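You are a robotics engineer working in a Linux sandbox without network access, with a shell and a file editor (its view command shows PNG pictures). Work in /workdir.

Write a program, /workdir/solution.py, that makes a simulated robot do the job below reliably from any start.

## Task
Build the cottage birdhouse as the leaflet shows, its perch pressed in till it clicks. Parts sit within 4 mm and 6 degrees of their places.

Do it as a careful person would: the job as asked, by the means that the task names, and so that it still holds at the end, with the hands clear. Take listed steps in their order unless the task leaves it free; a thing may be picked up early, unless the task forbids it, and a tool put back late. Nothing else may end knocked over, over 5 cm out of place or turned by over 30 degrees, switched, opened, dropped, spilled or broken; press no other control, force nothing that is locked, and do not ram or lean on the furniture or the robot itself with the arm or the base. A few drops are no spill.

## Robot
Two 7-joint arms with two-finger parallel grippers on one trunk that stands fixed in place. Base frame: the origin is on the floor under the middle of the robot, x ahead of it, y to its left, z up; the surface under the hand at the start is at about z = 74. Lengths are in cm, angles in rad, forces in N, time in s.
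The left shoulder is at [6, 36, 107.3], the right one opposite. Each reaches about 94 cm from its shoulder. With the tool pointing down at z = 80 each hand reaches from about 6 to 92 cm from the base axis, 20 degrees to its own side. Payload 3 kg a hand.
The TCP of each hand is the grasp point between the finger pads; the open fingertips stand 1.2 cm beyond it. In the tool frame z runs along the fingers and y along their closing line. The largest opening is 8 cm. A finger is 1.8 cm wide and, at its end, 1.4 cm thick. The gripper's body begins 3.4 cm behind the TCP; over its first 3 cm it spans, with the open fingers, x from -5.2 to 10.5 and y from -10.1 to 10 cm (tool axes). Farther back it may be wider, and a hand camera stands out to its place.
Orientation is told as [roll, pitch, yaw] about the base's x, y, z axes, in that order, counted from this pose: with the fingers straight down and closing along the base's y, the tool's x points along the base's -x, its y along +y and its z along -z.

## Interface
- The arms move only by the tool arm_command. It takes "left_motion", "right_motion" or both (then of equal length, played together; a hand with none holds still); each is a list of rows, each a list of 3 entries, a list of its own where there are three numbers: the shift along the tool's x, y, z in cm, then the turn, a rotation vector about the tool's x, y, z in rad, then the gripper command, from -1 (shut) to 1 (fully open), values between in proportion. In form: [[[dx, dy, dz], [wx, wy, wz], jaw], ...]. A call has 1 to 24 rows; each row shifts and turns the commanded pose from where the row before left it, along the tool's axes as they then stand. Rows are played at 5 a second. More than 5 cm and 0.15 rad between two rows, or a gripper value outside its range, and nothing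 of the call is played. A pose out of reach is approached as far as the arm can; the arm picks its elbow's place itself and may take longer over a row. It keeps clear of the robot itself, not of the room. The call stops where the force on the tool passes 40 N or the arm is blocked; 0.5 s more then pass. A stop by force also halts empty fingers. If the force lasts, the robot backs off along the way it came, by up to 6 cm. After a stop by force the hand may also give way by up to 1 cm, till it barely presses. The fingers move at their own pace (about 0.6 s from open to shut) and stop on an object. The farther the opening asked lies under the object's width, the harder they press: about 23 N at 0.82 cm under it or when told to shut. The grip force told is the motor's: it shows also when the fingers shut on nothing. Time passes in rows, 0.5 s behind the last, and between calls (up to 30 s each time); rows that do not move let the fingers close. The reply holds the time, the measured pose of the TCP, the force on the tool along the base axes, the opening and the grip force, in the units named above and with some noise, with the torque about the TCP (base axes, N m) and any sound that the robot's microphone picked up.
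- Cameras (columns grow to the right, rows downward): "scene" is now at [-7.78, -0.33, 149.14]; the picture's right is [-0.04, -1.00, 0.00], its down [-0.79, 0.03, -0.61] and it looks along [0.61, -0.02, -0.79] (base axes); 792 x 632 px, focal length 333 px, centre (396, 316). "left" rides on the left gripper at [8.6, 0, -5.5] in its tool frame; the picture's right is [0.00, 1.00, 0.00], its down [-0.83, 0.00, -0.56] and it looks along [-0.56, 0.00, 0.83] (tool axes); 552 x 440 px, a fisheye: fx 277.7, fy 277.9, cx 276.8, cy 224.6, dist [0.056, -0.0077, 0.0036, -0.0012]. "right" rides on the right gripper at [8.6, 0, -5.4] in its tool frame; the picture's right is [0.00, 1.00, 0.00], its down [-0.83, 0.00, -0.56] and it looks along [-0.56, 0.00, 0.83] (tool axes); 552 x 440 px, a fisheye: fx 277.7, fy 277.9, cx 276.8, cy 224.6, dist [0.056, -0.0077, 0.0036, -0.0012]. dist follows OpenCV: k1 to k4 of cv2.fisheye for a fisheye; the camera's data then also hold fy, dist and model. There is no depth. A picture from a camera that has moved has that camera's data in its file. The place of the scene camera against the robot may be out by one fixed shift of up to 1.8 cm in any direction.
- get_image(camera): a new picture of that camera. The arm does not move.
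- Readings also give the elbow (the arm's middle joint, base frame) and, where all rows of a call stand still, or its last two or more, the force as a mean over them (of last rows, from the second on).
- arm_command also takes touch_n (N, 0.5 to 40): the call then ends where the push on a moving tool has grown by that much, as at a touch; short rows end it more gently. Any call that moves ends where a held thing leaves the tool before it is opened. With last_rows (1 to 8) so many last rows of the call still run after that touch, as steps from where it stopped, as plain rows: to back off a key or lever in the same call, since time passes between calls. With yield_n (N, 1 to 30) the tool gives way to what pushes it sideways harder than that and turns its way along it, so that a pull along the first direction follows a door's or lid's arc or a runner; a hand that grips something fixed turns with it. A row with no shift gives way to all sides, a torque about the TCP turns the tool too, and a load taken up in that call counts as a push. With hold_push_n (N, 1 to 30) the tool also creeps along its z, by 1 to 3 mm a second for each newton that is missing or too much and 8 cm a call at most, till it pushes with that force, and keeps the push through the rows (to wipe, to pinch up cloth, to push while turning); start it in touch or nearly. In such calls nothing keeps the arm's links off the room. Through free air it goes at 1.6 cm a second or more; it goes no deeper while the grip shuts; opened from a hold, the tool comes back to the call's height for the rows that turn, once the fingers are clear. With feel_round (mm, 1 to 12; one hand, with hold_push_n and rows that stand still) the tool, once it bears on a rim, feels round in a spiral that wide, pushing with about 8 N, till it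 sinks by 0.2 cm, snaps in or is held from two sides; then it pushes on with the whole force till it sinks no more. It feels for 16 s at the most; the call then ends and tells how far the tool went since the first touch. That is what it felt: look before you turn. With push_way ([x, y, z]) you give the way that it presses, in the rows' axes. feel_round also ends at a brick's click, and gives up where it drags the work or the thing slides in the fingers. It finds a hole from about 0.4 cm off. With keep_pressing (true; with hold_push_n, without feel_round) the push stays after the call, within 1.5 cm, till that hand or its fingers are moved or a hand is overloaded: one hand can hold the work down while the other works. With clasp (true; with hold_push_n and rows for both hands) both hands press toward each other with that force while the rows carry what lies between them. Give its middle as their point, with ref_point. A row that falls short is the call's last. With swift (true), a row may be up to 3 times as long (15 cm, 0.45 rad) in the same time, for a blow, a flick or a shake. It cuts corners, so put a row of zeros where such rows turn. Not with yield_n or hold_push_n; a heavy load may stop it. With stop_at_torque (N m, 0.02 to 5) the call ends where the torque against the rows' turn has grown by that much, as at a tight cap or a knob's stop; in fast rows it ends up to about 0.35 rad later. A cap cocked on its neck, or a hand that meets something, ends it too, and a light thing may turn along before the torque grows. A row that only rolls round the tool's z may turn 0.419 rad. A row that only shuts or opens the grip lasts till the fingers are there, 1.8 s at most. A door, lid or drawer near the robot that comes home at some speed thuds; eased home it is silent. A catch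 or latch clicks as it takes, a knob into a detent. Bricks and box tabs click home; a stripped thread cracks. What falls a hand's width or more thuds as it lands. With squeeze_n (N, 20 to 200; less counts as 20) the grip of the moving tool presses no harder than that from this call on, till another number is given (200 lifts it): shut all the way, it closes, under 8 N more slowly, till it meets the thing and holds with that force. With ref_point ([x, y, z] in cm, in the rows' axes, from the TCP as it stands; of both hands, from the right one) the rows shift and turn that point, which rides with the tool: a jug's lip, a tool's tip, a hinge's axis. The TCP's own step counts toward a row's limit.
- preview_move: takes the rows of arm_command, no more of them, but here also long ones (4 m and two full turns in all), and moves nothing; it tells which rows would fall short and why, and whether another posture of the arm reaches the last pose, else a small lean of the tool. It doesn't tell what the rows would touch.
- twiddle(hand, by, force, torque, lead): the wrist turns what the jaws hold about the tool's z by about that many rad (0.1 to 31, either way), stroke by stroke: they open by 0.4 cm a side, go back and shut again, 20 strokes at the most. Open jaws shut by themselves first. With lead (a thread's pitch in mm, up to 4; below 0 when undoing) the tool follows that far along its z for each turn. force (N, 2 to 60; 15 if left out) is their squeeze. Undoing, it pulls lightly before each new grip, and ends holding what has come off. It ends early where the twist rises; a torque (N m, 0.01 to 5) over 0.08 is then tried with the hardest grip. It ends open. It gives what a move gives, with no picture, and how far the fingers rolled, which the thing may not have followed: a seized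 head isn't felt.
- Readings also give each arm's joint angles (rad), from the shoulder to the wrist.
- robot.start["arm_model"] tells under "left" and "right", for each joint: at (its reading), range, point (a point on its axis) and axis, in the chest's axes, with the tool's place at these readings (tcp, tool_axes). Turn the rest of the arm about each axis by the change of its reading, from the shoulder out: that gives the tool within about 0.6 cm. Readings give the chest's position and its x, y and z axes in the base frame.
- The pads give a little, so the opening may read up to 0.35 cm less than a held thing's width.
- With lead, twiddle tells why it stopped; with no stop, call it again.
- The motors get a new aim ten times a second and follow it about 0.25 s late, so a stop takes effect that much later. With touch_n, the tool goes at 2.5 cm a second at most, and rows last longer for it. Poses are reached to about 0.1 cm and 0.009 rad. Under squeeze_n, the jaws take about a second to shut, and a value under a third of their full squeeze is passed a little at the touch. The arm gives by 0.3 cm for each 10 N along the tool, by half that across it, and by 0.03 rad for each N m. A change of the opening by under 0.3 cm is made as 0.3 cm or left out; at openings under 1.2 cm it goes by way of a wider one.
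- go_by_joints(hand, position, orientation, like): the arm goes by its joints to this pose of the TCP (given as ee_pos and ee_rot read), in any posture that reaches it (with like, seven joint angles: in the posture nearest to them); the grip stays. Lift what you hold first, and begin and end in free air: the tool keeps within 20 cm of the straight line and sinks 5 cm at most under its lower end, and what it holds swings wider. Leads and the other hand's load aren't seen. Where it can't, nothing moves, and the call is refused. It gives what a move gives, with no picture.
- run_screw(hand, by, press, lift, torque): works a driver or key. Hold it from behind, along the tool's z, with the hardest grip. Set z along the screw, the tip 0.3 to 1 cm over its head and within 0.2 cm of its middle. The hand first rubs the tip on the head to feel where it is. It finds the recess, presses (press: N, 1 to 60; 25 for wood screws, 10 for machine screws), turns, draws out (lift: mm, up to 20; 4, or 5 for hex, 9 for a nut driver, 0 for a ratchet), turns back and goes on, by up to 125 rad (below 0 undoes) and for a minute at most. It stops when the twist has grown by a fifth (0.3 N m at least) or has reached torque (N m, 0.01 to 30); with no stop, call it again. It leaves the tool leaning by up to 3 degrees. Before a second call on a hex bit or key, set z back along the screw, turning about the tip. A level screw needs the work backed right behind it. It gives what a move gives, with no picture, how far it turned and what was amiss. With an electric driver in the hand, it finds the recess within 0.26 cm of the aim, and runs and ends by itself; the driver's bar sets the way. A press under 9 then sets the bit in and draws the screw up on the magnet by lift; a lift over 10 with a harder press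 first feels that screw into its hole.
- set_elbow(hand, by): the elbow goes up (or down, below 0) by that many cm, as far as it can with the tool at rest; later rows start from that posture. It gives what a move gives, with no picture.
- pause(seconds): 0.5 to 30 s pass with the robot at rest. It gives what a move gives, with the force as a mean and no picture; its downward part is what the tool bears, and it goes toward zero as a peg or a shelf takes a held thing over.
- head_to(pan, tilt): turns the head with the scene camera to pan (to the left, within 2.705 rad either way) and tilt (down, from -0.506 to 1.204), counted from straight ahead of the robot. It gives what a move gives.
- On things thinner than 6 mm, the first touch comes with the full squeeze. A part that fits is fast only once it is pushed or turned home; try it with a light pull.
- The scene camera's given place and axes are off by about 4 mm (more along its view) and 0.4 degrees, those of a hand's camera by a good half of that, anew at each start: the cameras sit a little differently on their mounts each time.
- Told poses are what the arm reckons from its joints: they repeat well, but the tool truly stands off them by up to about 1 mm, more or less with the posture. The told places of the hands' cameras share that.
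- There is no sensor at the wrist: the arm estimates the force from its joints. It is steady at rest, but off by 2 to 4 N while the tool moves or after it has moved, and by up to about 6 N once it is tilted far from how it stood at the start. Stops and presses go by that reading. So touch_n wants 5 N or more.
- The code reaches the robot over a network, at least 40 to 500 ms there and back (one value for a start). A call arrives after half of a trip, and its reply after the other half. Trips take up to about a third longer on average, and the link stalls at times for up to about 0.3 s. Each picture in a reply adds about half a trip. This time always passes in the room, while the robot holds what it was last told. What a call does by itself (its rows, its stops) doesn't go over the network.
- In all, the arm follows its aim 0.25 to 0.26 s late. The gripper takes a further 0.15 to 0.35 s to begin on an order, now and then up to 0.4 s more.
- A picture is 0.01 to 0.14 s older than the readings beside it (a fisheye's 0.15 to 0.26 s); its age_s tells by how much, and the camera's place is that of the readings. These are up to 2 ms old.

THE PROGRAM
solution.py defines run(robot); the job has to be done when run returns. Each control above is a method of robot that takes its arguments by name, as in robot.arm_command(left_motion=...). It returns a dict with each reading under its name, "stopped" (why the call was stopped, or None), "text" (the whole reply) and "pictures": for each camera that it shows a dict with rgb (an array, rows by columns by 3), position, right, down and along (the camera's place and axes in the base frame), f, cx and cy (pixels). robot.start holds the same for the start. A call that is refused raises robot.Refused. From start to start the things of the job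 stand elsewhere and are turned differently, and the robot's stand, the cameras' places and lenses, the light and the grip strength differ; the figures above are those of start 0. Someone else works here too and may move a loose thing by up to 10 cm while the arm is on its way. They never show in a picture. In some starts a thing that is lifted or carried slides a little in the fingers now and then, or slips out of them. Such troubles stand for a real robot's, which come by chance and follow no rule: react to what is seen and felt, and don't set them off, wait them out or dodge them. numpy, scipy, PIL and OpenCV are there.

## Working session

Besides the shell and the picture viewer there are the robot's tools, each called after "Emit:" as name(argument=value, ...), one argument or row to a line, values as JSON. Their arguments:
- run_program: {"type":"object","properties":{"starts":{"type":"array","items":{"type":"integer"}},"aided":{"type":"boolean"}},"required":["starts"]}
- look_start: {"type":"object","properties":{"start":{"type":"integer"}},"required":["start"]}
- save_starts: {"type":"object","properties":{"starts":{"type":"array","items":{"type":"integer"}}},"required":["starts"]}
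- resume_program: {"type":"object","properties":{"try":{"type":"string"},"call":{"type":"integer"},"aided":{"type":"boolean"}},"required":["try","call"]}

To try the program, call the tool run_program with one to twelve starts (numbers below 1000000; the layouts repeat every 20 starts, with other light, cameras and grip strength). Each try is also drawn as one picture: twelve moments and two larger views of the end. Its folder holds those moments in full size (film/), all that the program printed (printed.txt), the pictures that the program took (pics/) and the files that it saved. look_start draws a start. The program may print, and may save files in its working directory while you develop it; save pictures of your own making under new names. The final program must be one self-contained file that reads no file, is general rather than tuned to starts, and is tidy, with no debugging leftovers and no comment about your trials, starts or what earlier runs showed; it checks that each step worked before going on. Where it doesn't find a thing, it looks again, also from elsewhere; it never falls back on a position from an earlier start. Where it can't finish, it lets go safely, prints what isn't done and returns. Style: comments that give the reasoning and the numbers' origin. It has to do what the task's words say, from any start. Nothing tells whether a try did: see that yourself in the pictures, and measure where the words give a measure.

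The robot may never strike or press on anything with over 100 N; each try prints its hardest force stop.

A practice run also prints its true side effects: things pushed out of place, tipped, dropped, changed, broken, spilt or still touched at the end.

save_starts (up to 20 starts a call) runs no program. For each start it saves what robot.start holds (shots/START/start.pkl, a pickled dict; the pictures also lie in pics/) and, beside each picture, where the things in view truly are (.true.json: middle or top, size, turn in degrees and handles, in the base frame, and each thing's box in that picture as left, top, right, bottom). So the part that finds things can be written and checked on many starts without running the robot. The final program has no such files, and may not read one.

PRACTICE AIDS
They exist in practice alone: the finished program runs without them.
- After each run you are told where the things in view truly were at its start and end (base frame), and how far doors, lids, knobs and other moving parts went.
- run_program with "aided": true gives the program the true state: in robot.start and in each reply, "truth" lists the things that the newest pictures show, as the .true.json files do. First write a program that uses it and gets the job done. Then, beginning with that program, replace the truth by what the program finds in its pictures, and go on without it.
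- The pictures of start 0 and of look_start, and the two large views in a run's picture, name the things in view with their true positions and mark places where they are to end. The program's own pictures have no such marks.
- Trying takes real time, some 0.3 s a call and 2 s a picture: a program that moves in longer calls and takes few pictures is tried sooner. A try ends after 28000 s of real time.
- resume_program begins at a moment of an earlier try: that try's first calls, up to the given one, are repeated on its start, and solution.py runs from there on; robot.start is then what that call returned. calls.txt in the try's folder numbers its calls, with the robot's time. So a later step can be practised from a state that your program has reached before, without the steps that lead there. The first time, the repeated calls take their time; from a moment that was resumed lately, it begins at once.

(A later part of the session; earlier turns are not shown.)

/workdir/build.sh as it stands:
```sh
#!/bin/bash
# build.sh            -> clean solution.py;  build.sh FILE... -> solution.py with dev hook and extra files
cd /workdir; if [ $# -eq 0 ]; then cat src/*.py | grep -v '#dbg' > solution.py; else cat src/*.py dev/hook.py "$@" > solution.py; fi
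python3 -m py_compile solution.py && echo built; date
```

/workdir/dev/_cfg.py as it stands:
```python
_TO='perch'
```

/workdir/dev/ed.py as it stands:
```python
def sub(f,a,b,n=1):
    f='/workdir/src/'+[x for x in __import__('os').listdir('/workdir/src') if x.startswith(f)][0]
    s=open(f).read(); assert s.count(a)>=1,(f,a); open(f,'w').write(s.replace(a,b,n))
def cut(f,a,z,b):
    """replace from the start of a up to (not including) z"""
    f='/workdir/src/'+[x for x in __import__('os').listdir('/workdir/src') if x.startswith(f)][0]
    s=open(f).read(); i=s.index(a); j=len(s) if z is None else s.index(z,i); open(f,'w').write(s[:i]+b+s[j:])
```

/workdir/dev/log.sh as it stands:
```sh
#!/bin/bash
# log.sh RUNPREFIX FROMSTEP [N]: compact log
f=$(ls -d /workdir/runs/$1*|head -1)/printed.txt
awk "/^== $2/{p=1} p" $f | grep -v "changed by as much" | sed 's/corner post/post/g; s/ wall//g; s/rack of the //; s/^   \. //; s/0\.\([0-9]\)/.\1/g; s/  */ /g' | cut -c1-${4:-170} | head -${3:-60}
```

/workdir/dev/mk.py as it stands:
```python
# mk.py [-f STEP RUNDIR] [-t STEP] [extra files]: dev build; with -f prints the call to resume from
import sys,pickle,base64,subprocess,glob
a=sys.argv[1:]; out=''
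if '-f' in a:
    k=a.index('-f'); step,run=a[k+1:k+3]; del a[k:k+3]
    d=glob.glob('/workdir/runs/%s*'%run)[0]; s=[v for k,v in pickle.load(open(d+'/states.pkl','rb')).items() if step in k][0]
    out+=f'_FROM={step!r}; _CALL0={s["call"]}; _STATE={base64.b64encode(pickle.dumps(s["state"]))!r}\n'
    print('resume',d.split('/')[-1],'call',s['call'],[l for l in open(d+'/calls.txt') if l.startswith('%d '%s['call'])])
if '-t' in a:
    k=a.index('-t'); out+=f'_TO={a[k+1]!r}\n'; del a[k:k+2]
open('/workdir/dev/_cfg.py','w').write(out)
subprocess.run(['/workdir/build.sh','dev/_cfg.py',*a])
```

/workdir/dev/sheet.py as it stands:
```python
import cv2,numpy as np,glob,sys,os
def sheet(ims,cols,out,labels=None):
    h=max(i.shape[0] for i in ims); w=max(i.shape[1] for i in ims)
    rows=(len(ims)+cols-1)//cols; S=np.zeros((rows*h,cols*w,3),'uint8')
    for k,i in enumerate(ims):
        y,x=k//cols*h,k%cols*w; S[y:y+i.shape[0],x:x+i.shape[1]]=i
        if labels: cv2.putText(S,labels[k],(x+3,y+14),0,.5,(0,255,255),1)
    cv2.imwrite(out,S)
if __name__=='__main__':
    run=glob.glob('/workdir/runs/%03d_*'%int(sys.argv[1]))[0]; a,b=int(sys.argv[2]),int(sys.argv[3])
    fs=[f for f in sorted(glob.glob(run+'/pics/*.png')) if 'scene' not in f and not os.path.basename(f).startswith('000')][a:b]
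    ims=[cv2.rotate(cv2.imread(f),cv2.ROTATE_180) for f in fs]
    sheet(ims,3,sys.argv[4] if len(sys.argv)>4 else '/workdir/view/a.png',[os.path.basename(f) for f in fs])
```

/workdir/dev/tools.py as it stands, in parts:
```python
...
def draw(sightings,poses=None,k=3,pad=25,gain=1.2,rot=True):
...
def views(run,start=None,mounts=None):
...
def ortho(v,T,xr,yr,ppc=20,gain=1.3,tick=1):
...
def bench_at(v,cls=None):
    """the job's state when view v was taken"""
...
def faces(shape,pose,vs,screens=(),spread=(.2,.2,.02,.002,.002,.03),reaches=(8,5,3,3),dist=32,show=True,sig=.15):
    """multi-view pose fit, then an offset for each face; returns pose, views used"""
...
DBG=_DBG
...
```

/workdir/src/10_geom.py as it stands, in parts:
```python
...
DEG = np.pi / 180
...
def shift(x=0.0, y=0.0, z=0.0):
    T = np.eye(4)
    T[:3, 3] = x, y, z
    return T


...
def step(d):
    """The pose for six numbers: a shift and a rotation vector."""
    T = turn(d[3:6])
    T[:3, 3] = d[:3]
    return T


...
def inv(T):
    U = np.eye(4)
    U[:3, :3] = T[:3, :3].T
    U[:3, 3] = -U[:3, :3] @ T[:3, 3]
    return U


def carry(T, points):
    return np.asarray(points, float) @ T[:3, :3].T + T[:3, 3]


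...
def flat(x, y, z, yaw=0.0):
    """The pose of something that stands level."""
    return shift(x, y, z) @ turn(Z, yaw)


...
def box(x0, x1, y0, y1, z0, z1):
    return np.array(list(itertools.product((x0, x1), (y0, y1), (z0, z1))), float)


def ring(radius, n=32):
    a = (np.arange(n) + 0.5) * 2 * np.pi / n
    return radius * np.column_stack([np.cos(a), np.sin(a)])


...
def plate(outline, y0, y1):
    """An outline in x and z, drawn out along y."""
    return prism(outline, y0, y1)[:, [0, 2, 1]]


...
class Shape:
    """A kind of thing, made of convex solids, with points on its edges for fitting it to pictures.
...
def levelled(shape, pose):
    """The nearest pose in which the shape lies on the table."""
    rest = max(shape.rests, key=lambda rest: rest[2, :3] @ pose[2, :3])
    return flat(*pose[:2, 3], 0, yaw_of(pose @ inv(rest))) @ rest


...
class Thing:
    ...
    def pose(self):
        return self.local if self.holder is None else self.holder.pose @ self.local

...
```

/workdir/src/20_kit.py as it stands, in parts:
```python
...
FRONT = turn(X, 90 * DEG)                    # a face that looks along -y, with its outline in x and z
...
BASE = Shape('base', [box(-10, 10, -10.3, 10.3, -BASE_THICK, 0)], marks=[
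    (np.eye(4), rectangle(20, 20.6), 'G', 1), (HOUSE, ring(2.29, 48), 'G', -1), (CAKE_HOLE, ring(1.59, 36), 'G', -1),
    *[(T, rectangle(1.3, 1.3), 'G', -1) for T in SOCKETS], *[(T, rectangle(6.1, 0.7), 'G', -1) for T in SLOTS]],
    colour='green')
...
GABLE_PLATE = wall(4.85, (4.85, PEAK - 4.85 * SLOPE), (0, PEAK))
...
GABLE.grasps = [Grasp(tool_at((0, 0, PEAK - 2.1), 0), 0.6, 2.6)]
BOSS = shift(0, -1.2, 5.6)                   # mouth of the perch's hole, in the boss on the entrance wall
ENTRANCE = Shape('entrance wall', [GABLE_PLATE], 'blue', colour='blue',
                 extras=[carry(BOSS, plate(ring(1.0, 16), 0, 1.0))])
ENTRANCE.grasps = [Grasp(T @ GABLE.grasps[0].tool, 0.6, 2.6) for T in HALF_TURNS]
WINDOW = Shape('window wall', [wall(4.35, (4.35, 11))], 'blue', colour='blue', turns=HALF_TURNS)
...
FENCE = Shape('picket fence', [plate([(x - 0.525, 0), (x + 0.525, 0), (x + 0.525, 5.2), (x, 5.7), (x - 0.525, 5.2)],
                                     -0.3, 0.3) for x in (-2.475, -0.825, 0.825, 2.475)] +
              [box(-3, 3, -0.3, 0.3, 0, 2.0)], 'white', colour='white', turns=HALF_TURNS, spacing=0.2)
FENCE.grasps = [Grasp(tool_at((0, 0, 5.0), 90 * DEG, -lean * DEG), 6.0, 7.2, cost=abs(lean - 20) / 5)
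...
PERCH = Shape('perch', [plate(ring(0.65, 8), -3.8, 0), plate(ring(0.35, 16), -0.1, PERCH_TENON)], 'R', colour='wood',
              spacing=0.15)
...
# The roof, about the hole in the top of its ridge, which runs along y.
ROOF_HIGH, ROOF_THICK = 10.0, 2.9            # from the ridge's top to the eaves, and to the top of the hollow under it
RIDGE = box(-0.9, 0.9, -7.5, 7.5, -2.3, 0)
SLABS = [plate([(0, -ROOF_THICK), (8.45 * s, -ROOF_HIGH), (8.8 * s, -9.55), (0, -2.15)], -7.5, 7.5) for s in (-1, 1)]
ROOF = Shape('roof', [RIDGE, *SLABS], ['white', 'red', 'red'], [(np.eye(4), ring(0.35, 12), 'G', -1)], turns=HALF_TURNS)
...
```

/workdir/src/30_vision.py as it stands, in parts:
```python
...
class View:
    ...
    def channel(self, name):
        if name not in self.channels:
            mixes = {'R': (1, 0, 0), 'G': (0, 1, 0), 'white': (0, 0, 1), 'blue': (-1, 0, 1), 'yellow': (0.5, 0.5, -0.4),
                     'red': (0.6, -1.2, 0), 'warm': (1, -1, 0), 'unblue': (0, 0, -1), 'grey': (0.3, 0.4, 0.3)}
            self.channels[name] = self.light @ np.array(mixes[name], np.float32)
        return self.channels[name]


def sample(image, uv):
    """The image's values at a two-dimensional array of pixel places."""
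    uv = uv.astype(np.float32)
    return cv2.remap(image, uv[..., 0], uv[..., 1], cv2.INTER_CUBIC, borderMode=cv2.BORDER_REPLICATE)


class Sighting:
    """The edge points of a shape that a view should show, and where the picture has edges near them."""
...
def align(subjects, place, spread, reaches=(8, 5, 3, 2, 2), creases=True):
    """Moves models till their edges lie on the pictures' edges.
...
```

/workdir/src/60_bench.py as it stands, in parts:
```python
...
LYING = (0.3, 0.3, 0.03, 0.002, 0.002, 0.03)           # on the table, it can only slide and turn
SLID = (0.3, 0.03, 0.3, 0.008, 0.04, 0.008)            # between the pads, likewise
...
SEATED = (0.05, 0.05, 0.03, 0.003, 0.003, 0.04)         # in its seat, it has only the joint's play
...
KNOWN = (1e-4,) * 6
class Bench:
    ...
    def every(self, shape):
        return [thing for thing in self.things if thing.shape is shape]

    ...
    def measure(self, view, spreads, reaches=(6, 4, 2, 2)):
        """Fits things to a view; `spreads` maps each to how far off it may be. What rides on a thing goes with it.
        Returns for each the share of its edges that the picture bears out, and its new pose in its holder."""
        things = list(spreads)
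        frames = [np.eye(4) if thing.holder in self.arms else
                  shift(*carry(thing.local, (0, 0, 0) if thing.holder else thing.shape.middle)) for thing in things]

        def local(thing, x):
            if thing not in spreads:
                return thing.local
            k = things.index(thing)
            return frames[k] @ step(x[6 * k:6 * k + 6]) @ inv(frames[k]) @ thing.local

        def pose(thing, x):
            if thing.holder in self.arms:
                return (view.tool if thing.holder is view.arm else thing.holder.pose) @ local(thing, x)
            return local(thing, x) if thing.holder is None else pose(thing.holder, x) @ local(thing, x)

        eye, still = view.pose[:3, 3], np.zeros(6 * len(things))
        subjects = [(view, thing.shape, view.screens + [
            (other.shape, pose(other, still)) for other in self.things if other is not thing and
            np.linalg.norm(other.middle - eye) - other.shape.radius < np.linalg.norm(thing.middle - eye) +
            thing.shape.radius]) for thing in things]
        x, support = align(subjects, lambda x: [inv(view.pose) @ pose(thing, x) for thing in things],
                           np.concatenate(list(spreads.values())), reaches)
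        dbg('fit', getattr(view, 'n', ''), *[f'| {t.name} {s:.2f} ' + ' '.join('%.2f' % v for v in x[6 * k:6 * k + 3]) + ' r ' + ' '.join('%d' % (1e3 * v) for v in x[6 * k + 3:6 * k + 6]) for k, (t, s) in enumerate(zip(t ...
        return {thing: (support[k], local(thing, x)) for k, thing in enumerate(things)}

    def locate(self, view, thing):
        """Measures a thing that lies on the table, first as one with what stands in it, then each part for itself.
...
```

View /workdir/view/a.png

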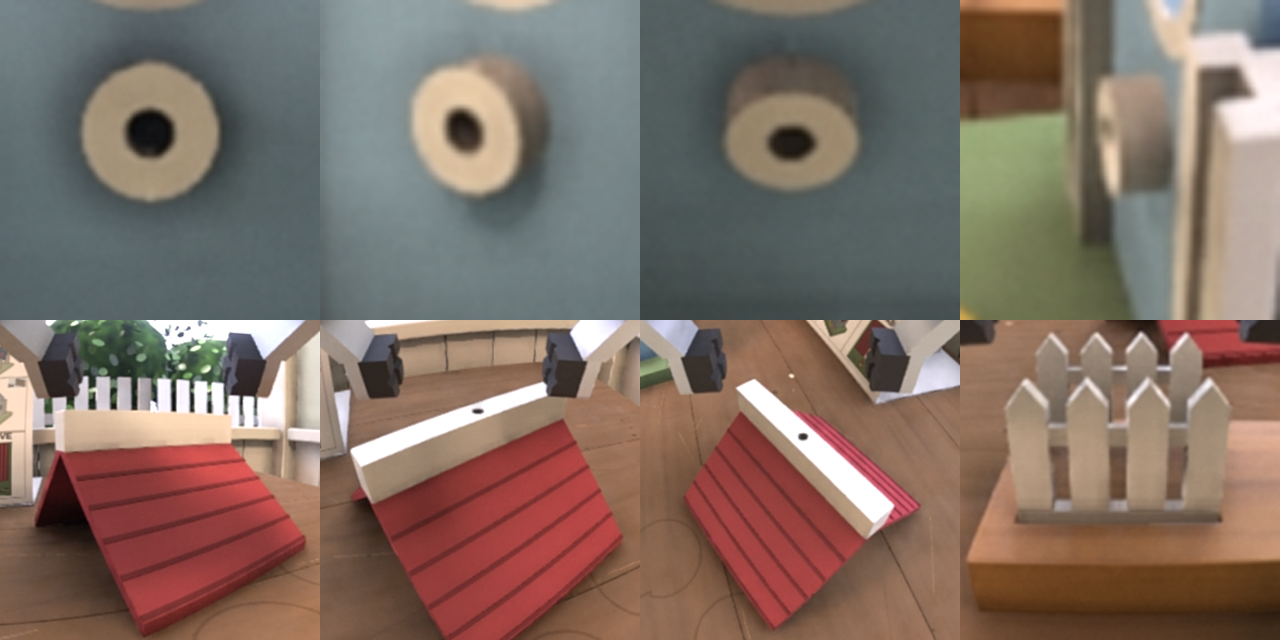

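```bash
cd /workdir && cat > /tmp/a.py <<'E'
exec(open('dev/tools.py').read())
import io,contextlib
FACE=Shape('b',[plate(ring(1.0,24),0,.9)],marks=[(FRONT,ring(1.0,24),'R',1),(FRONT,ring(.35,12),'R',-1)],spacing=.1)
for st,ids in ((43,range(71,76)),(40,range(61,66))):
    vs=views(20,st); V=[vs[i] for i in ids]; b=bench_at(V[0]); w=b.every(ENTRANCE)[0]
    # base, wall and boss in the right arm's frame
    scr=lambda t:[(o.shape,o.pose) for o in b.things if o is not t]
    B0=levelled(BASE,b.base.pose); W=w.seat
    def place(x):
        B=B0@step(x[:6]); Wp=B@W@step(x[6:12]); return [inv(v.pose)@T for T in (B,Wp,Wp@BOSS@shift(*x[12:15])) for v in V]
    x,su=align([(v,s,v.screens+sc) for s,sc in ((BASE,scr(b.base)),(ENTRANCE,scr(w)),(FACE,[])) for v in V],place,(.3,.3,.1,.003,.003,.02)+SEATED+(.3,.3,.3),(8,5,3,2,2))
    print(st,x,su.round(2),DBG['x'][-5:])
vs=views(20,43); b=bench_at(vs[84])
f=b.every(FENCE)[0]
for i in (84,85,86): 
    with contextlib.redirect_stdout(io.StringIO()): b.locate(vs[i],f.holder)
f=min(b.every(FENCE),key=lambda t:t.pose[0,3])
P,S,_=faces(FENCE,f.pose,vs[84:87],[(f.holder.shape,f.holder.pose)])
im1=ortho(vs[84],P@shift(0,-.3*np.sign(P[0,1]),0)@FRONT,(-4,4),(0,7),ppc=50,gain=1.1)
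r=b.every(ROOF)[0]; P,S,_=faces(ROOF,r.pose,vs[87:91],dist=40)
e=P@shift(0,7.5,0); e=e if np.linalg.norm(e[:3,3]-vs[87].pose[:3,3])<np.linalg.norm((P@shift(0,-7.5,0))[:3,3]-vs[87].pose[:3,3]) else P@shift(0,-7.5,0)
im2=ortho(vs[87],e@FRONT,(-10,10),(-11,.6),ppc=30,gain=1.6)
cv2.imwrite('view/a.png',np.hstack([im1[:348],im2[:348]]))
E
python3 /tmp/a.py
```

```text
43 [-0.011 -0.056 -0.03  -0.001 -0.003 -0.001 -0.059 -0.025  0.005  0.001 -0.003  0.001  0.005 -0.003  0.421] [1.   1.   1.   1.   1.   0.9  0.93 0.85 0.   0.97 0.9  1.   0.99 1.   0.  ] [ 0.059 -0.102 -0.074 -0.131  0.   ]
40 [-0.099  0.022 -0.032 -0.     0.003 -0.001 -0.001 -0.029 -0.002  0.001  0.    -0.007  0.017 -0.032  0.401] [1.   1.   0.99 1.   1.   0.7  1.   0.97 1.   0.98 0.96 0.96 1.   1.   0.  ] [-0.049 -0.122 -0.115 -0.123  0.   ]
picket fence [84, 85, 86] [ 0.013  0.058 -0.041 -0.    -0.001 -0.007] [0.67 0.83 0.87]
   (-0.69, 0.0, 0.72, 2.42):-0.02 (-0.69, 0.0, 0.72, 3.56):-0.03 (-0.69, 0.0, 0.72, 4.7):-0.02 (-0.69, 0.0, 0.72, 5.83):-0.02 (-1.0, 0.0, 0.0, -0.3):+0.05 (-1.0, 0.0, 0.0, -1.95):+0.02 (-1.0, 0.0, 0.0, 1.35):+0.01 (-1.0, 0.0, 0.0, 3.0):-0.00 (0.0, -1.0, 0.0, 0.3):-0.03 (0.0, 0.0, 1.0, 2.0):-0.15 (0.0, 1.0, 0.0, 0.3):-0.01 (0.69, 0.0, 0.72, 2.42):-0.00 (0.69, 0.0, 0.72, 3.56):-0.02 (0.69, 0.0, 0.72, 4.7):-0.03 (0.69, 0.0, 0.72, 5.83):-0.05 (1.0, 0.0, 0.0, -0.3):+0.01 (1.0, 0.0, 0.0, -1.95):-0.05 (1.0, 0.0, 0.0, 1.35):+0.00 (1.0, 0.0, 0.0, 3.0):+0.00 bias -0.02
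roof [87, 88, 89, 90] [ 0.274 -0.05  -0.046 -0.001 -0.003  0.003] [0.42 0.63 0.62 0.65]
   ('ring', -1.0):+0.01 (-0.64, 0.0, -0.77, 2.22):-0.23 (-0.64, 0.0, 0.77, -1.65):+0.27 (-1.0, 0.0, 0.0, 0.9):-0.03 (0.0, -1.0, 0.0, 7.5):+0.02 (0.0, 0.0, -1.0, 2.3):+0.14 (0.0, 0.0, 1.0, 0.0):+0.04 (0.0, 1.0, 0.0, 7.5):-0.05 (0.64, 0.0, 0.77, -1.65):+0.33 (0.79, 0.0, -0.61, 12.81):-0.16 (1.0, 0.0, 0.0, 0.9):-0.03 bias -0.09
```

View /workdir/view/a.png

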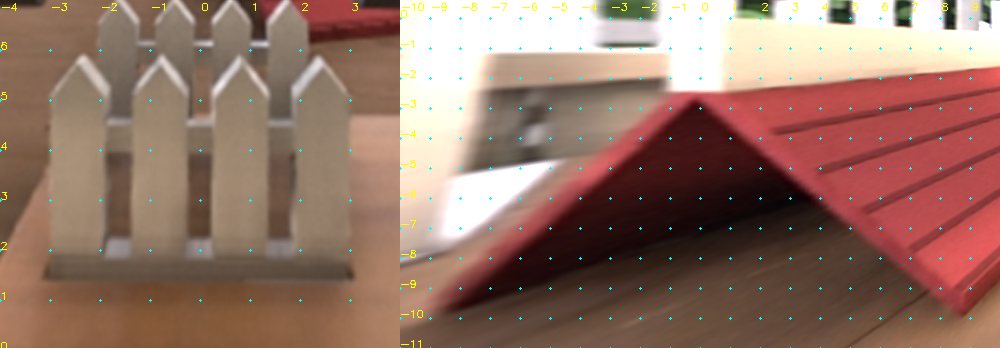

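```bash
cd /workdir && cat > /tmp/a.py <<'E'
exec(open('dev/tools.py').read())
vs=views(20,43); b=bench_at(vs[87]); r=b.every(ROOF)[0]; P=r.pose
def mk(u,xb,t,rb):
    s=np.arctan2(10-u,xb); n=np.array([np.sin(s),np.cos(s)])*t
    SL=[plate([(0,-u),(xb*k,-10),((xb+n[0])*k,-10+n[1]),(0,-u+t/np.cos(s))],-7.5,7.5) for k in (-1,1)]
    print('pitch',s/DEG,xb+n[0])
    return Shape('roof',[box(-.9,.9,-7.5,7.5,-rb,0),*SL],['white','red','red'],[(np.eye(4),ring(.35,12),'G',-1)])
sh=mk(2.6,8.4,.6,2.3)
for _ in range(2): P,S,Q=faces(sh,P,vs[87:91],dist=40,spread=(.3,.3,.08,.002,.002,.03))
cv2.imwrite('view/a.png',np.hstack([cv2.resize(draw([S[i]],[Q[i]],k=600,gain=1.0),(600,480)) for i in (0,1)]))
E
python3 /tmp/a.py
```

```text
pitch 41.37851529588266 8.796618325841399
roof [87, 88, 89, 90] [ 0.298 -0.071 -0.082  0.001 -0.004  0.003] [0.49 0.84 0.6  0.74]
   ('ring', -1.0):+0.02 (-0.66, 0.0, 0.75, -1.35):+0.19 (-1.0, 0.0, 0.0, 0.9):-0.03 (0.0, -1.0, 0.0, 7.5):+0.03 (0.0, 0.0, -1.0, 2.3):+0.10 (0.0, 0.0, 1.0, 0.0):+0.07 (0.0, 1.0, 0.0, 7.5):-0.09 (0.66, 0.0, 0.75, -1.35):+0.24 (0.75, 0.0, -0.66, 12.91):-0.10 (1.0, 0.0, 0.0, 0.9):-0.02 bias -0.04
roof [87, 88, 89, 90] [ 0.001  0.003  0.002  0.001 -0.003 -0.   ] [0.49 0.85 0.59 0.66]
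   ('ring', -1.0):+0.01 (-0.66, 0.0, 0.75, -1.35):+0.17 (-1.0, 0.0, 0.0, 0.9):-0.02 (0.0, -1.0, 0.0, 7.5):+0.03 (0.0, 0.0, -1.0, 2.3):+0.10 (0.0, 0.0, 1.0, 0.0):+0.07 (0.0, 1.0, 0.0, 7.5):-0.09 (0.66, 0.0, 0.75, -1.35):+0.24 (0.75, 0.0, -0.66, 12.91):-0.09 (1.0, 0.0, 0.0, 0.9):-0.03 bias -0.04
```

View /workdir/view/a.png

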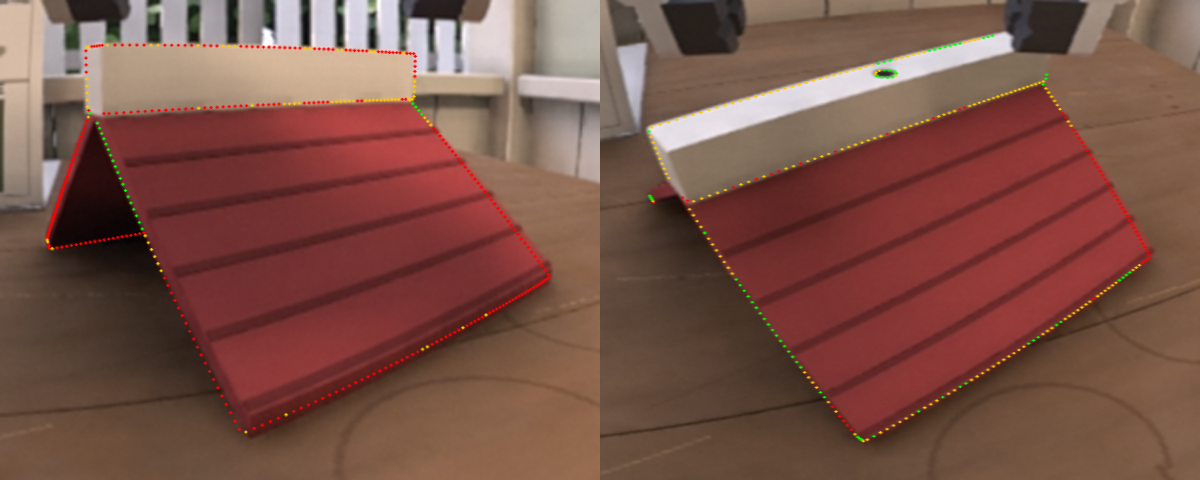

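```bash
cd /workdir && cat > /tmp/a.py <<'E'
exec(open('dev/tools.py').read())
vs=views(20,43); b=bench_at(vs[87]); r=b.every(ROOF)[0]; P=r.pose; V=vs[87:91]
def seg(a,b,n=25): return np.array(a)+(np.array(b)-np.array(a))*((np.arange(n)+1)/(n+1))[:,None]
from scipy.optimize import minimize
def edges(p):
    u,xb,t,rb,H,L=p; s=np.arctan2(H-u,xb); n=np.array([np.sin(s),np.cos(s)])*t
    SL=[plate([(0,-u),(xb*k,-H),((xb+n[0])*k,-H+n[1]),(0,-u+t/np.cos(s))],-L,L) for k in (-1,1)]
    return Shape('roof',[box(-.9,.9,-7.5,7.5,-rb,0),*SL],['white','red','red'],[(np.eye(4),ring(.35,12),'G',-1)],spacing=.4),s/DEG,xb+n[0]
F=shift(*P[:3,3]); x,_=align([(v,ROOF,v.screens) for v in V],lambda x:[inv(v.pose)@F@step(x)@inv(F)@P for v in V],(.3,.3,.08,.002,.002,.03)); P=F@step(x)@inv(F)@P
for v in V: v.g={k:np.hypot(*np.gradient(cv2.GaussianBlur(v.channel(k),(0,0),1.0)))/np.maximum(cv2.GaussianBlur(v.channel('grey'),(0,0),2),.05)**.55 for k in ('white','red','G')}
def cost(q):
    sh=edges(q[:6])[0]; T=P@flat(*q[6:9],q[9]/10); c=0
    for v in V:
        s=Sighting(v,sh,inv(v.pose)@T,v.screens,False)
        for k in v.g:
            m=s.tones==k
            if m.any(): c-=np.sqrt(sample(v.g[k],s.uv[m][None]).clip(0,.3)).sum()
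    return c
for q0 in ([2.9,8.3,.8,2.35,10,7.5],[2.6,8.5,.6,2.35,10,7.5]):
    o=minimize(cost,q0+[0,0,0,0],method='Nelder-Mead',options=dict(maxfev=900,initial_simplex=np.vstack([np.zeros(10),np.eye(10)*.15])+(q0+[0,0,0,0]))); print(o.x,o.fun,edges(o.x[:6])[1:])
T=P@flat(*o.x[6:9],o.x[9]/10); e=min((T@shift(0,k*7.5,0) for k in (1,-1)),key=lambda e:np.linalg.norm(e[:3,3]-V[0].pose[:3,3]))
cv2.imwrite('view/a.png',np.hstack([ortho(V[0],e@FRONT,(-3,3),(-5,.6),ppc=70,gain=1.8),ortho(V[0],e@FRONT,(5,10),(-11,-5.4),ppc=70,gain=1.8),ortho(V[0],e@FRONT,(-10,-5),(-11,-5.4),ppc=70,gain=1.8)]))
E
python3 /tmp/a.py
```

```text
[ 2.884  8.305  0.813  2.426  9.817  7.462  0.057 -0.098  0.051  0.059] -476.8092346191406 (np.float64(39.855240181205595), np.float64(8.825392058383404))
[ 2.63   8.453  0.702  2.419  9.966  7.467  0.016 -0.071  0.043 -0.005] -477.7861633300781 (np.float64(40.95417723695505), np.float64(8.913228776015842))
```

View /workdir/view/a.png

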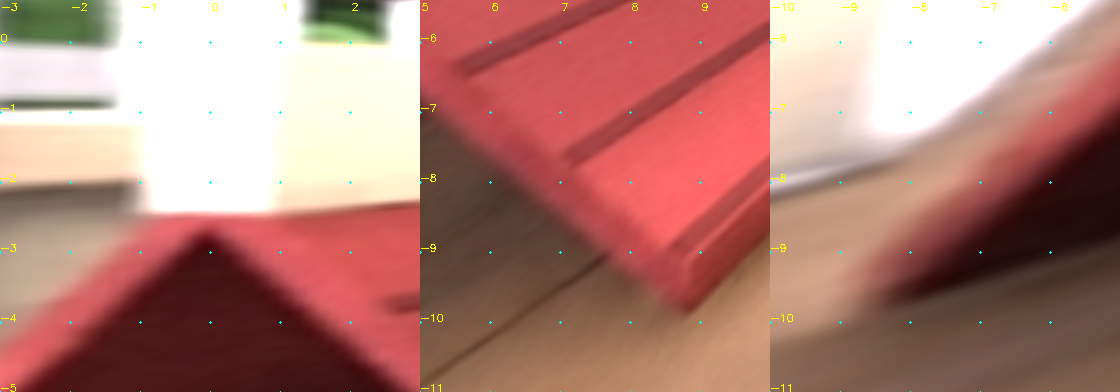

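```bash
cd /workdir && python3 - <<'E'
exec(open('dev/ed.py').read())
sub('20',"shift(0, -1.2, 5.6)  ","shift(0, -1.2, 6.0)  ")
cut('20',"ENTRANCE = Shape(","ENTRANCE.grasps","""ENTRANCE = Shape('entrance wall', [GABLE_PLATE, carry(BOSS, plate(ring(1.0, 20), 0, 1.0))], ['blue', 'R'],
                 [(BOSS @ FRONT, ring(0.35, 12), 'R', -1)])
ENTRANCE.patches = [('blue', [GABLE_PLATE])]
""")
sub('20',"10.0, 2.9            #","10.0, 2.65           #")
sub('20',"-7.5, 7.5, -2.3, 0)","-7.5, 7.5, -2.45, 0)")
sub('20',"(8.8 * s, -9.55), (0, -2.15)]","(8.9 * s, -9.45), (0, -1.7)]")
sub('20',"box(-3, 3, -0.3, 0.3, 0, 2.0)]","box(-3, 3, -0.3, 0.3, 0, 1.85), box(-3, 3, -0.3, 0.3, 3.9, 4.5)]")
sub('60',"""for k, (t, s) in enumerate(zip(things, support))])  #dbg""","""for k, (t, s) in enumerate(zip(things, support)) if spreads[t] is not KNOWN and (k < 2 or len(things) < 5 or s < .6)])  #dbg""")
E
python3 dev/mk.py -f perch 020_start43
```

```text
built
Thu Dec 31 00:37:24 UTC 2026
resume 020_start43 call 482 ['482 729.6 s pause\n']
```

Emit:
resume_program(
  try="020_start43",
  call=482,
  aided=true,
)

```text
start 43: the program ran to its end; ended at 907 s after 98 calls; force stops 0; side effects: bh perch is still touched; picture: runs/021_start43/film.png
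truly, at the start (base frame, cm): birdhouse base middle [61.3, -14.0, 75.1], turned 91.0 degrees; nest plug middle [52.1, -34.3, 75.5], turned -153.0 degrees; seed cake middle [54.2, -54.2, 75.5], turned 38.0 degrees; corner post middle [46.3, 34.1, 80.8], turned -107.0 degrees; corner post middle [51.9, 32.4, 80.8], turned -107.0 degrees; corner post middle [57.4, 30.7, 80.8], turned -107.0 degrees; corner post middle [63.0, 29.0, 80.8], turned -107.0 degrees; window wall middle [46.9, 15.5, 80.3], turned -104.0 degrees; window wall middle [52.8, 14.0, 80.3], turned -104.0 degrees; entrance wall middle [58.1, 12.7, 82.9], turned -104.0 degrees; gable wall middle [64.1, 11.2, 82.9], turned -104.0 degrees; picket fence middle [38.0, -33.7, 77.4], turned -89.0 degrees; picket fence middle [43.2, -33.7, 77.4], turned -89.0 degrees; birdhouse roof middle [69.2, -41.6, 79.0], turned -162.0 degrees; carved finch middle [43.9, -3.1, 74.9], turned -100.0 degrees; perch middle [39.7, -13.0, 74.6], turned -79.0 degrees
truly, at the end (base frame, cm): birdhouse base middle [52.8, -5.9, 75.1], turned -89.0 degrees; seed cake middle [45.2, -6.0, 76.3], turned 103.0 degrees; corner post middle [50.2, -0.4, 80.8], turned -177.0 degrees; corner post middle [50.5, -11.4, 80.8], turned -179.0 degrees; corner post middle [64.5, 3.2, 77.0], turned -138.0 degrees; corner post middle [70.2, -12.9, 75.1], turned 119.0 degrees; window wall middle [55.1, -18.8, 75.8], turned 168.0 degrees; window wall middle [54.9, 6.2, 76.8], turned 9.0 degrees; entrance wall middle [46.7, -6.1, 89.2], turned -88.0 degrees; gable wall middle [59.2, -5.7, 77.6], turned -90.0 degrees; picket fence middle [38.0, -33.7, 77.4], turned -89.0 degrees; picket fence middle [43.2, -33.7, 77.4], turned -89.0 degrees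; birdhouse roof middle [69.2, -41.6, 79.0], turned -162.0 degrees; carved finch middle [47.7, -50.6, 74.9], turned -54.0 degrees; perch middle [44.5, -6.2, 87.0], turned -88.0 degrees; wall rack middle [55.6, 13.3, 75.3], turned -104.0 degrees
.00 r 0 0 -22
   . line_up [-0.253 -0.04  -0.185] [-0.004  0.    -0.003]
   . fit 9 | perch 0.45 0.10 -0.00 -0.07 r 0 3 0 | base 1.00 -0.01 0.00 -0.02 r 0 0 0
   . fit 9 | perch 0.45 0.01 -0.00 0.00 r 0 0 0 | base 1.00 0.00 -0.00 -0.01 r 0 0 0 | entrance wall 0.20 -0.02 0.03 0.01 r 0 0 -4
   . line_up [-0.157 -0.033 -0.171] [-0.005  0.008 -0.003]
   . fit 10 | perch 0.43 0.25 0.00 0.11 r 0 6 0 | base 1.00 0.02 -0.00 -0.02 r 0 0 0
   . fit 10 | perch 0.41 0.01 -0.00 0.00 r 0 0 0 | base 1.00 -0.00 -0.00 -0.02 r 0 0 0 | entrance wall 0.24 -0.02 -0.04 -0.01 r 0 0 -3
   . line_up [-0.23  -0.029 -0.214] [-0.005  0.018 -0.004]
   . fit 11 | perch 0.55 -0.08 -0.00 -0.19 r 0 3 0 | base 0.99 0.01 0.01 -0.00 r 0 0 0
   . fit 11 | perch 0.27 0.01 -0.00 0.00 r 0 0 0 | base 0.99 -0.00 0.01 -0.01 r 0 0 0 | entrance wall 0.23 -0.03 0.03 -0.01 r 0 0 15
perch: the perch or the base is not where it should be
== perch call 551 clock 842.9 845.8 cpu 5
   . fit 12 | base 0.00 0.27 0.07 -0.02 r 0 0 22
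   . fit 12 | base 0.00 0.09 -0.01 -0.01 r 0 0 -4 | window wall 0.16 -0.01 0.00 -0.00 r 0 0 0 | window wall 0.17 0.01 0.00 -0.00 r 0 0 13 | entrance wall 0.24 -0.00 -0.00 0.00 r 0 0 4 | gable wall 0.13 -0.00 0.02 0.00 r -1 0 16 | corner post 0.05 -0.01 -0.00 -0.00 r 0 0 0 | corner post 0.11 -0.00 0.00 0.00 r 0 0 2 | seed cake 0.00 0.00 0.00 0.00 r 0 0 0 | nest plug 0.00 0.00 0.00 0.00 r 0 0 0
   . fit 13 | perch 0.33 -0.15 0.00 -0.12 r 0 -1 0 | base 0.90 -0.33 -0.06 -0.01 r 0 0 -17
   . fit 13 | perch 0.18 -0.00 0.00 -0.00 r 0 0 0 | base 0.91 0.00 -0.00 -0.01 r 0 0 0 | entrance wall 0.03 -0.00 0.00 0.00 r 0 0 0
perch: the perch or the base is not where it should be
== perch call 565 clock 872.6 875.5 cpu 6
   . fit 14 | base 0.00 0.17 -0.01 -0.03 r 0 0 5
   . fit 14 | base 0.00 0.01 0.06 -0.01 r 0 0 12 | window wall 0.13 -0.01 -0.00 -0.00 r 0 0 -4 | window wall 0.20 0.00 -0.00 -0.00 r 0 0 16 | entrance wall 0.23 0.00 -0.00 0.00 r 0 0 -11 | gable wall 0.14 -0.00 0.01 0.00 r 0 0 -36 | corner post 0.10 -0.03 0.00 -0.00 r 0 0 0 | corner post 0.12 0.00 -0.01 -0.00 r 0 0 2 | seed cake 0.00 0.00 0.00 0.00 r 0 0 0 | nest plug 0.00 0.00 0.00 0.00 r 0 0 0
   . fit 15 | perch 0.45 -0.14 -0.00 -0.12 r 0 -1 0 | base 0.89 -0.23 -0.04 -0.00 r 0 0 -17
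   . fit 15 | perch 0.22 0.00 -0.00 0.00 r 0 0 0 | base 0.91 -0.00 0.00 -0.01 r 0 0 0 | entrance wall 0.07 -0.00 0.00 -0.00 r 0 0 -10
perch: the perch or the base is not where it should be
Not done: perch, picket fence 1, picket fence 2, roof, finch
```

```bash
cd /workdir; dev/log.sh 021 perch 32 200; cat > /tmp/a.py <<'E'
exec(open('dev/tools.py').read())
vs=views(21,43); ims=[]
for i in (1,2,3,4):
    v=vs[i]; ims.append(cv2.rotate(np.clip(v.rgb[:,:,::-1]*1.2,0,255).astype('uint8'),cv2.ROTATE_180))
cv2.imwrite('view/a.png',np.vstack([np.hstack(ims[:2]),np.hstack(ims[2:])]))
E
python3 /tmp/a.py
```

```text
== perch call 482 clock 729.6 729.6 cpu 1
fit 0 | perch .82 .21 .05 .00 r 0 0 4
fit 0 | perch .66 .18 .05 .00 r 0 0 1
width perch 1.17 [1.1 1. 2.3] 32.5
fit 1 | base .00 .07 .02 -.07 r 0 1 3
fit 1 | base .00 -.01 -.02 -.02 r -1 0 1 | window .96 -.01 .04 -.00 r -1 0 -1 | seed cake .00 .00 .00 .00 r 0 0 0
fit 2 | perch .51 .11 .00 .15 r 0 -1 0 | base 1.00 -.12 .08 -.02 r -5 -1 -4
fit 2 | perch .33 .01 .00 .00 r 0 0 0 | base 1.00 .00 -.04 -.02 r -1 0 0 | entrance .83 -.07 -.03 -.00 r 0 -1 0
fit 3 | perch .72 .22 .00 .01 r 0 5 0 | base 1.00 .01 .03 -.02 r -4 -1 1
fit 3 | perch .49 .01 .00 .00 r 0 0 0 | base 1.00 .01 -.04 -.01 r -1 0 -1 | entrance .77 -.06 -.03 -.01 r 0 -1 6
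line_up [ .311 -.069 -.029] [-.005 .002 .001]
left .31977836041577484 [-9.3 1.1 1.6]
fit 4 | perch .55 -.08 -.01 -.23 r 1 -3 0 | base 1.00 -.01 -.03 -.01 r 0 0 0
fit 4 | perch .30 .00 -.01 -.00 r 1 0 0 | base 1.00 .00 .00 -.01 r 0 0 0 | entrance .24 -.02 -.00 .02 r 0 0 12
perch [-.158 -.012 -.074]
call 518 arm_command stopped: stopped in row 3 (right hand): it sank and bears again, or is held from two sides; the commanded pose is now the measured one | ['heard: snap']
clock: 794.1
left_ee_pos: [62.74, -5.52, 84.58]
left_ee_rot: [-.003, .339, .018]
left_force: [1.7, .9, -.1]
left_mean force: [9.86, .7, .04]
left_wrist_torque: [-.19, -.21, .08]
left_grip_width: 8.0
left_grip_force: .0
left_joint angles: [.098, 1.119, .806, 1.164, -.511, 1.375, .84]
left_elbow: [36.2, 27.1, 116.01]
right_ee_pos: [46.74, -5.79, 83.21]
right_ee_rot: [.004, .731, -3.113]
right_force: [-5.7, 2.0, .2]
right_mean force: [-18.07, .35, 1.23]
right_wrist_torque: [-.07, -.15, -.2]
right_grip_width: 1.15
```

View /workdir/view/a.png

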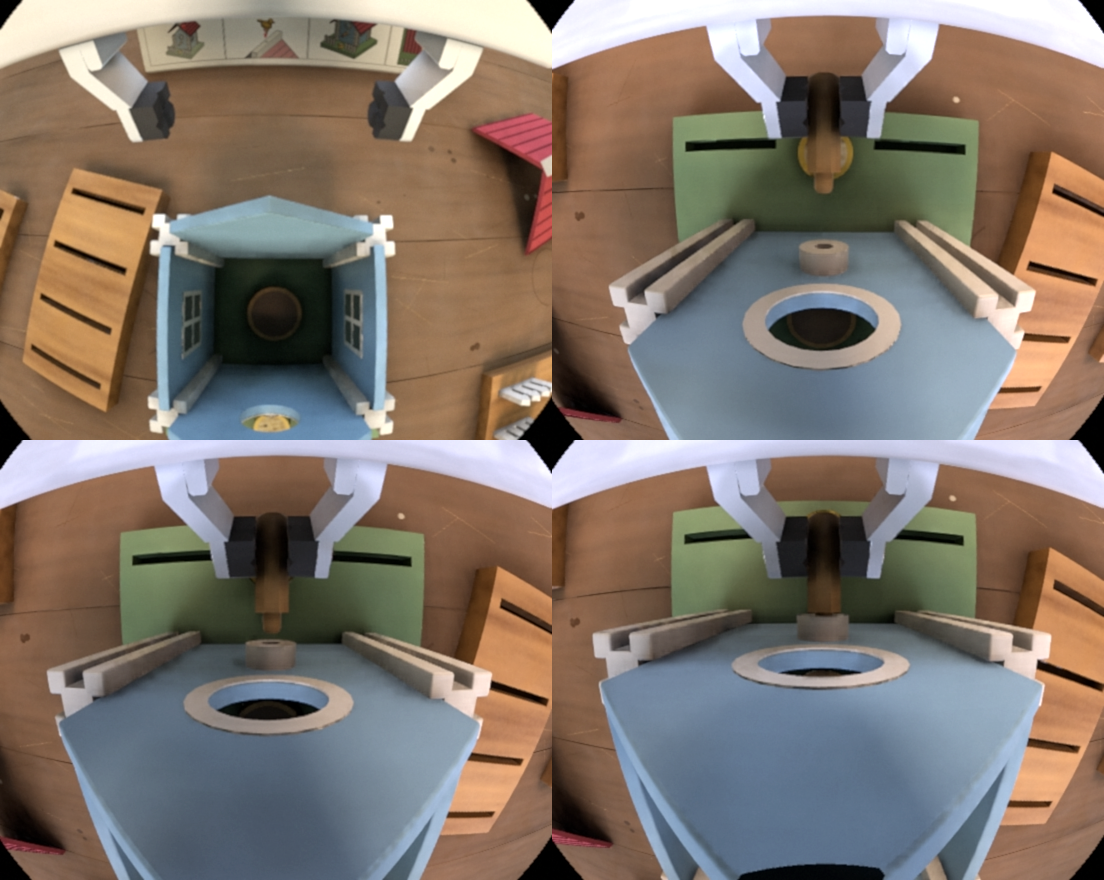

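```bash
cd /workdir && dev/log.sh 021 perch 46 200 | tail -14; cat > /tmp/a.py <<'E'
exec(open('dev/tools.py').read())
vs=views(21,43); ims=[]
for v in vs[2:7]: print(v.n,v.log['call'],v.tool[:3,3],np.arcsin(v.tool[2,2]),np.arcsin(v.log['aim'][2,2]),v.log['aim'][:3,3])
for i in (3,4,5):
    v=vs[i]; b=bench_at(v); p=b.every(PERCH)[0]; w=b.every(ENTRANCE)[0]
    b.measure(v,{p:SLID,b.base:LYING,w:SEATED},(6,4,2,2)); S,P,_,_=DBG['align']
    ims.append(cv2.resize(draw([S[0]],[P[0]],k=400,pad=40,gain=1.5),(300,420)))
ims.append(cv2.resize(draw([S[2]],[P[2]],k=500,pad=10),(400,420)))
cv2.imwrite('view/a.png',np.hstack(ims))
E
python3 /tmp/a.py; sed -n '/^51[4-9] /p' runs/021_start43/calls.txt
```

```text
right_grip_force: 32.4
right_joint angles: [-.134, .422, .791, 2.44, -2.026, .689, -.763]
right_elbow: [24.91, -32.59, 133.79]
right joints allow a turn about the tool's z of: [3.491, -2.967]
the right tool went since the first touch: [1.04, .06, .09]
chest position: [-.0, .01, 107.31]
chest axes: [[1.0, .0, .0], [.0, 1.0, -.0001], [.0, .0001, 1 [1.04 .08 .09]
fit 5 | perch .00 .00 .00 .00 r 0 0 0 | base .00 .04 .10 .00 r 0 0 -2
fit 5 | perch .00 .00 .00 .00 r 0 0 0 | base .00 -.02 -.06 -.01 r 0 0 -6 | entrance .12 .00 -.00 -.01 r 0 0 -14
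perch: the perch or the base is not where it should be
call 522 arm_command stopped: None | ['heard: thud']
== perch call 522 clock 798.4 801.3 cpu 3
fit 6 | base .11 .33 .26 -.00 r 0 0 -9
fit 6 | base .08 .59 -.18 -.00 r 0 -1 -10 | window .14 -.00 -.00 -.00 r 0 0 1 | window .23 -.01 .00 .00 r 0 0 -10 | entrance .10 -.02 .02 -.00 r 0 0 -41 | gable .18 .01 -.08 -.01 r 3 0 74 | post .14 -
2 509 [42.49 -5.96 83.09] -0.783430061652895 -0.7853572883387607 [42.8   -6.017 83.116]
3 513 [44.28 -5.87 83.19] -0.7842308538344763 -0.7841936050572549 [44.568 -5.91  83.174]
4 517 [45.7  -5.87 83.12] -0.7880436604594324 -0.7841936050572549 [46.279 -5.963 83.148]
5 520 [46.75 -5.79 83.2 ] -0.8402854668569246 -0.8397874054489282 [46.74 -5.79 83.21]
6 529 [63.35 -5.89 92.7 ] -1.2171849091979514 -1.2217215387756424 [63.351 -5.878 92.698]
   . fit 3 | perch 0.72 0.21 -0.00 0.01 r 0 5 0 | base 1.00 0.01 -0.01 -0.00 r 0 0 0 | entrance wall 0.76 -0.01 -0.00 -0.01 r -1 0 6
   . fit 4 | perch 0.45 0.06 -0.01 0.07 r 1 2 0 | base 1.00 -0.01 -0.02 -0.00 r 0 0 0 | entrance wall 0.09 0.02 0.00 0.00 r 0 0 2
   . fit 5 | perch 0.00 0.00 0.00 0.00 r 0 0 0 | base 0.00 0.01 0.04 0.00 r 0 0 -4 | entrance wall 0.09 -0.00 0.00 0.00 r 0 0 -6
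514 785.0 s arm_command
515 789.0 s arm_command
516 790.1 s pause
517 790.2 s get_image
518 794.1 s arm_command
519 795.2 s pause
```

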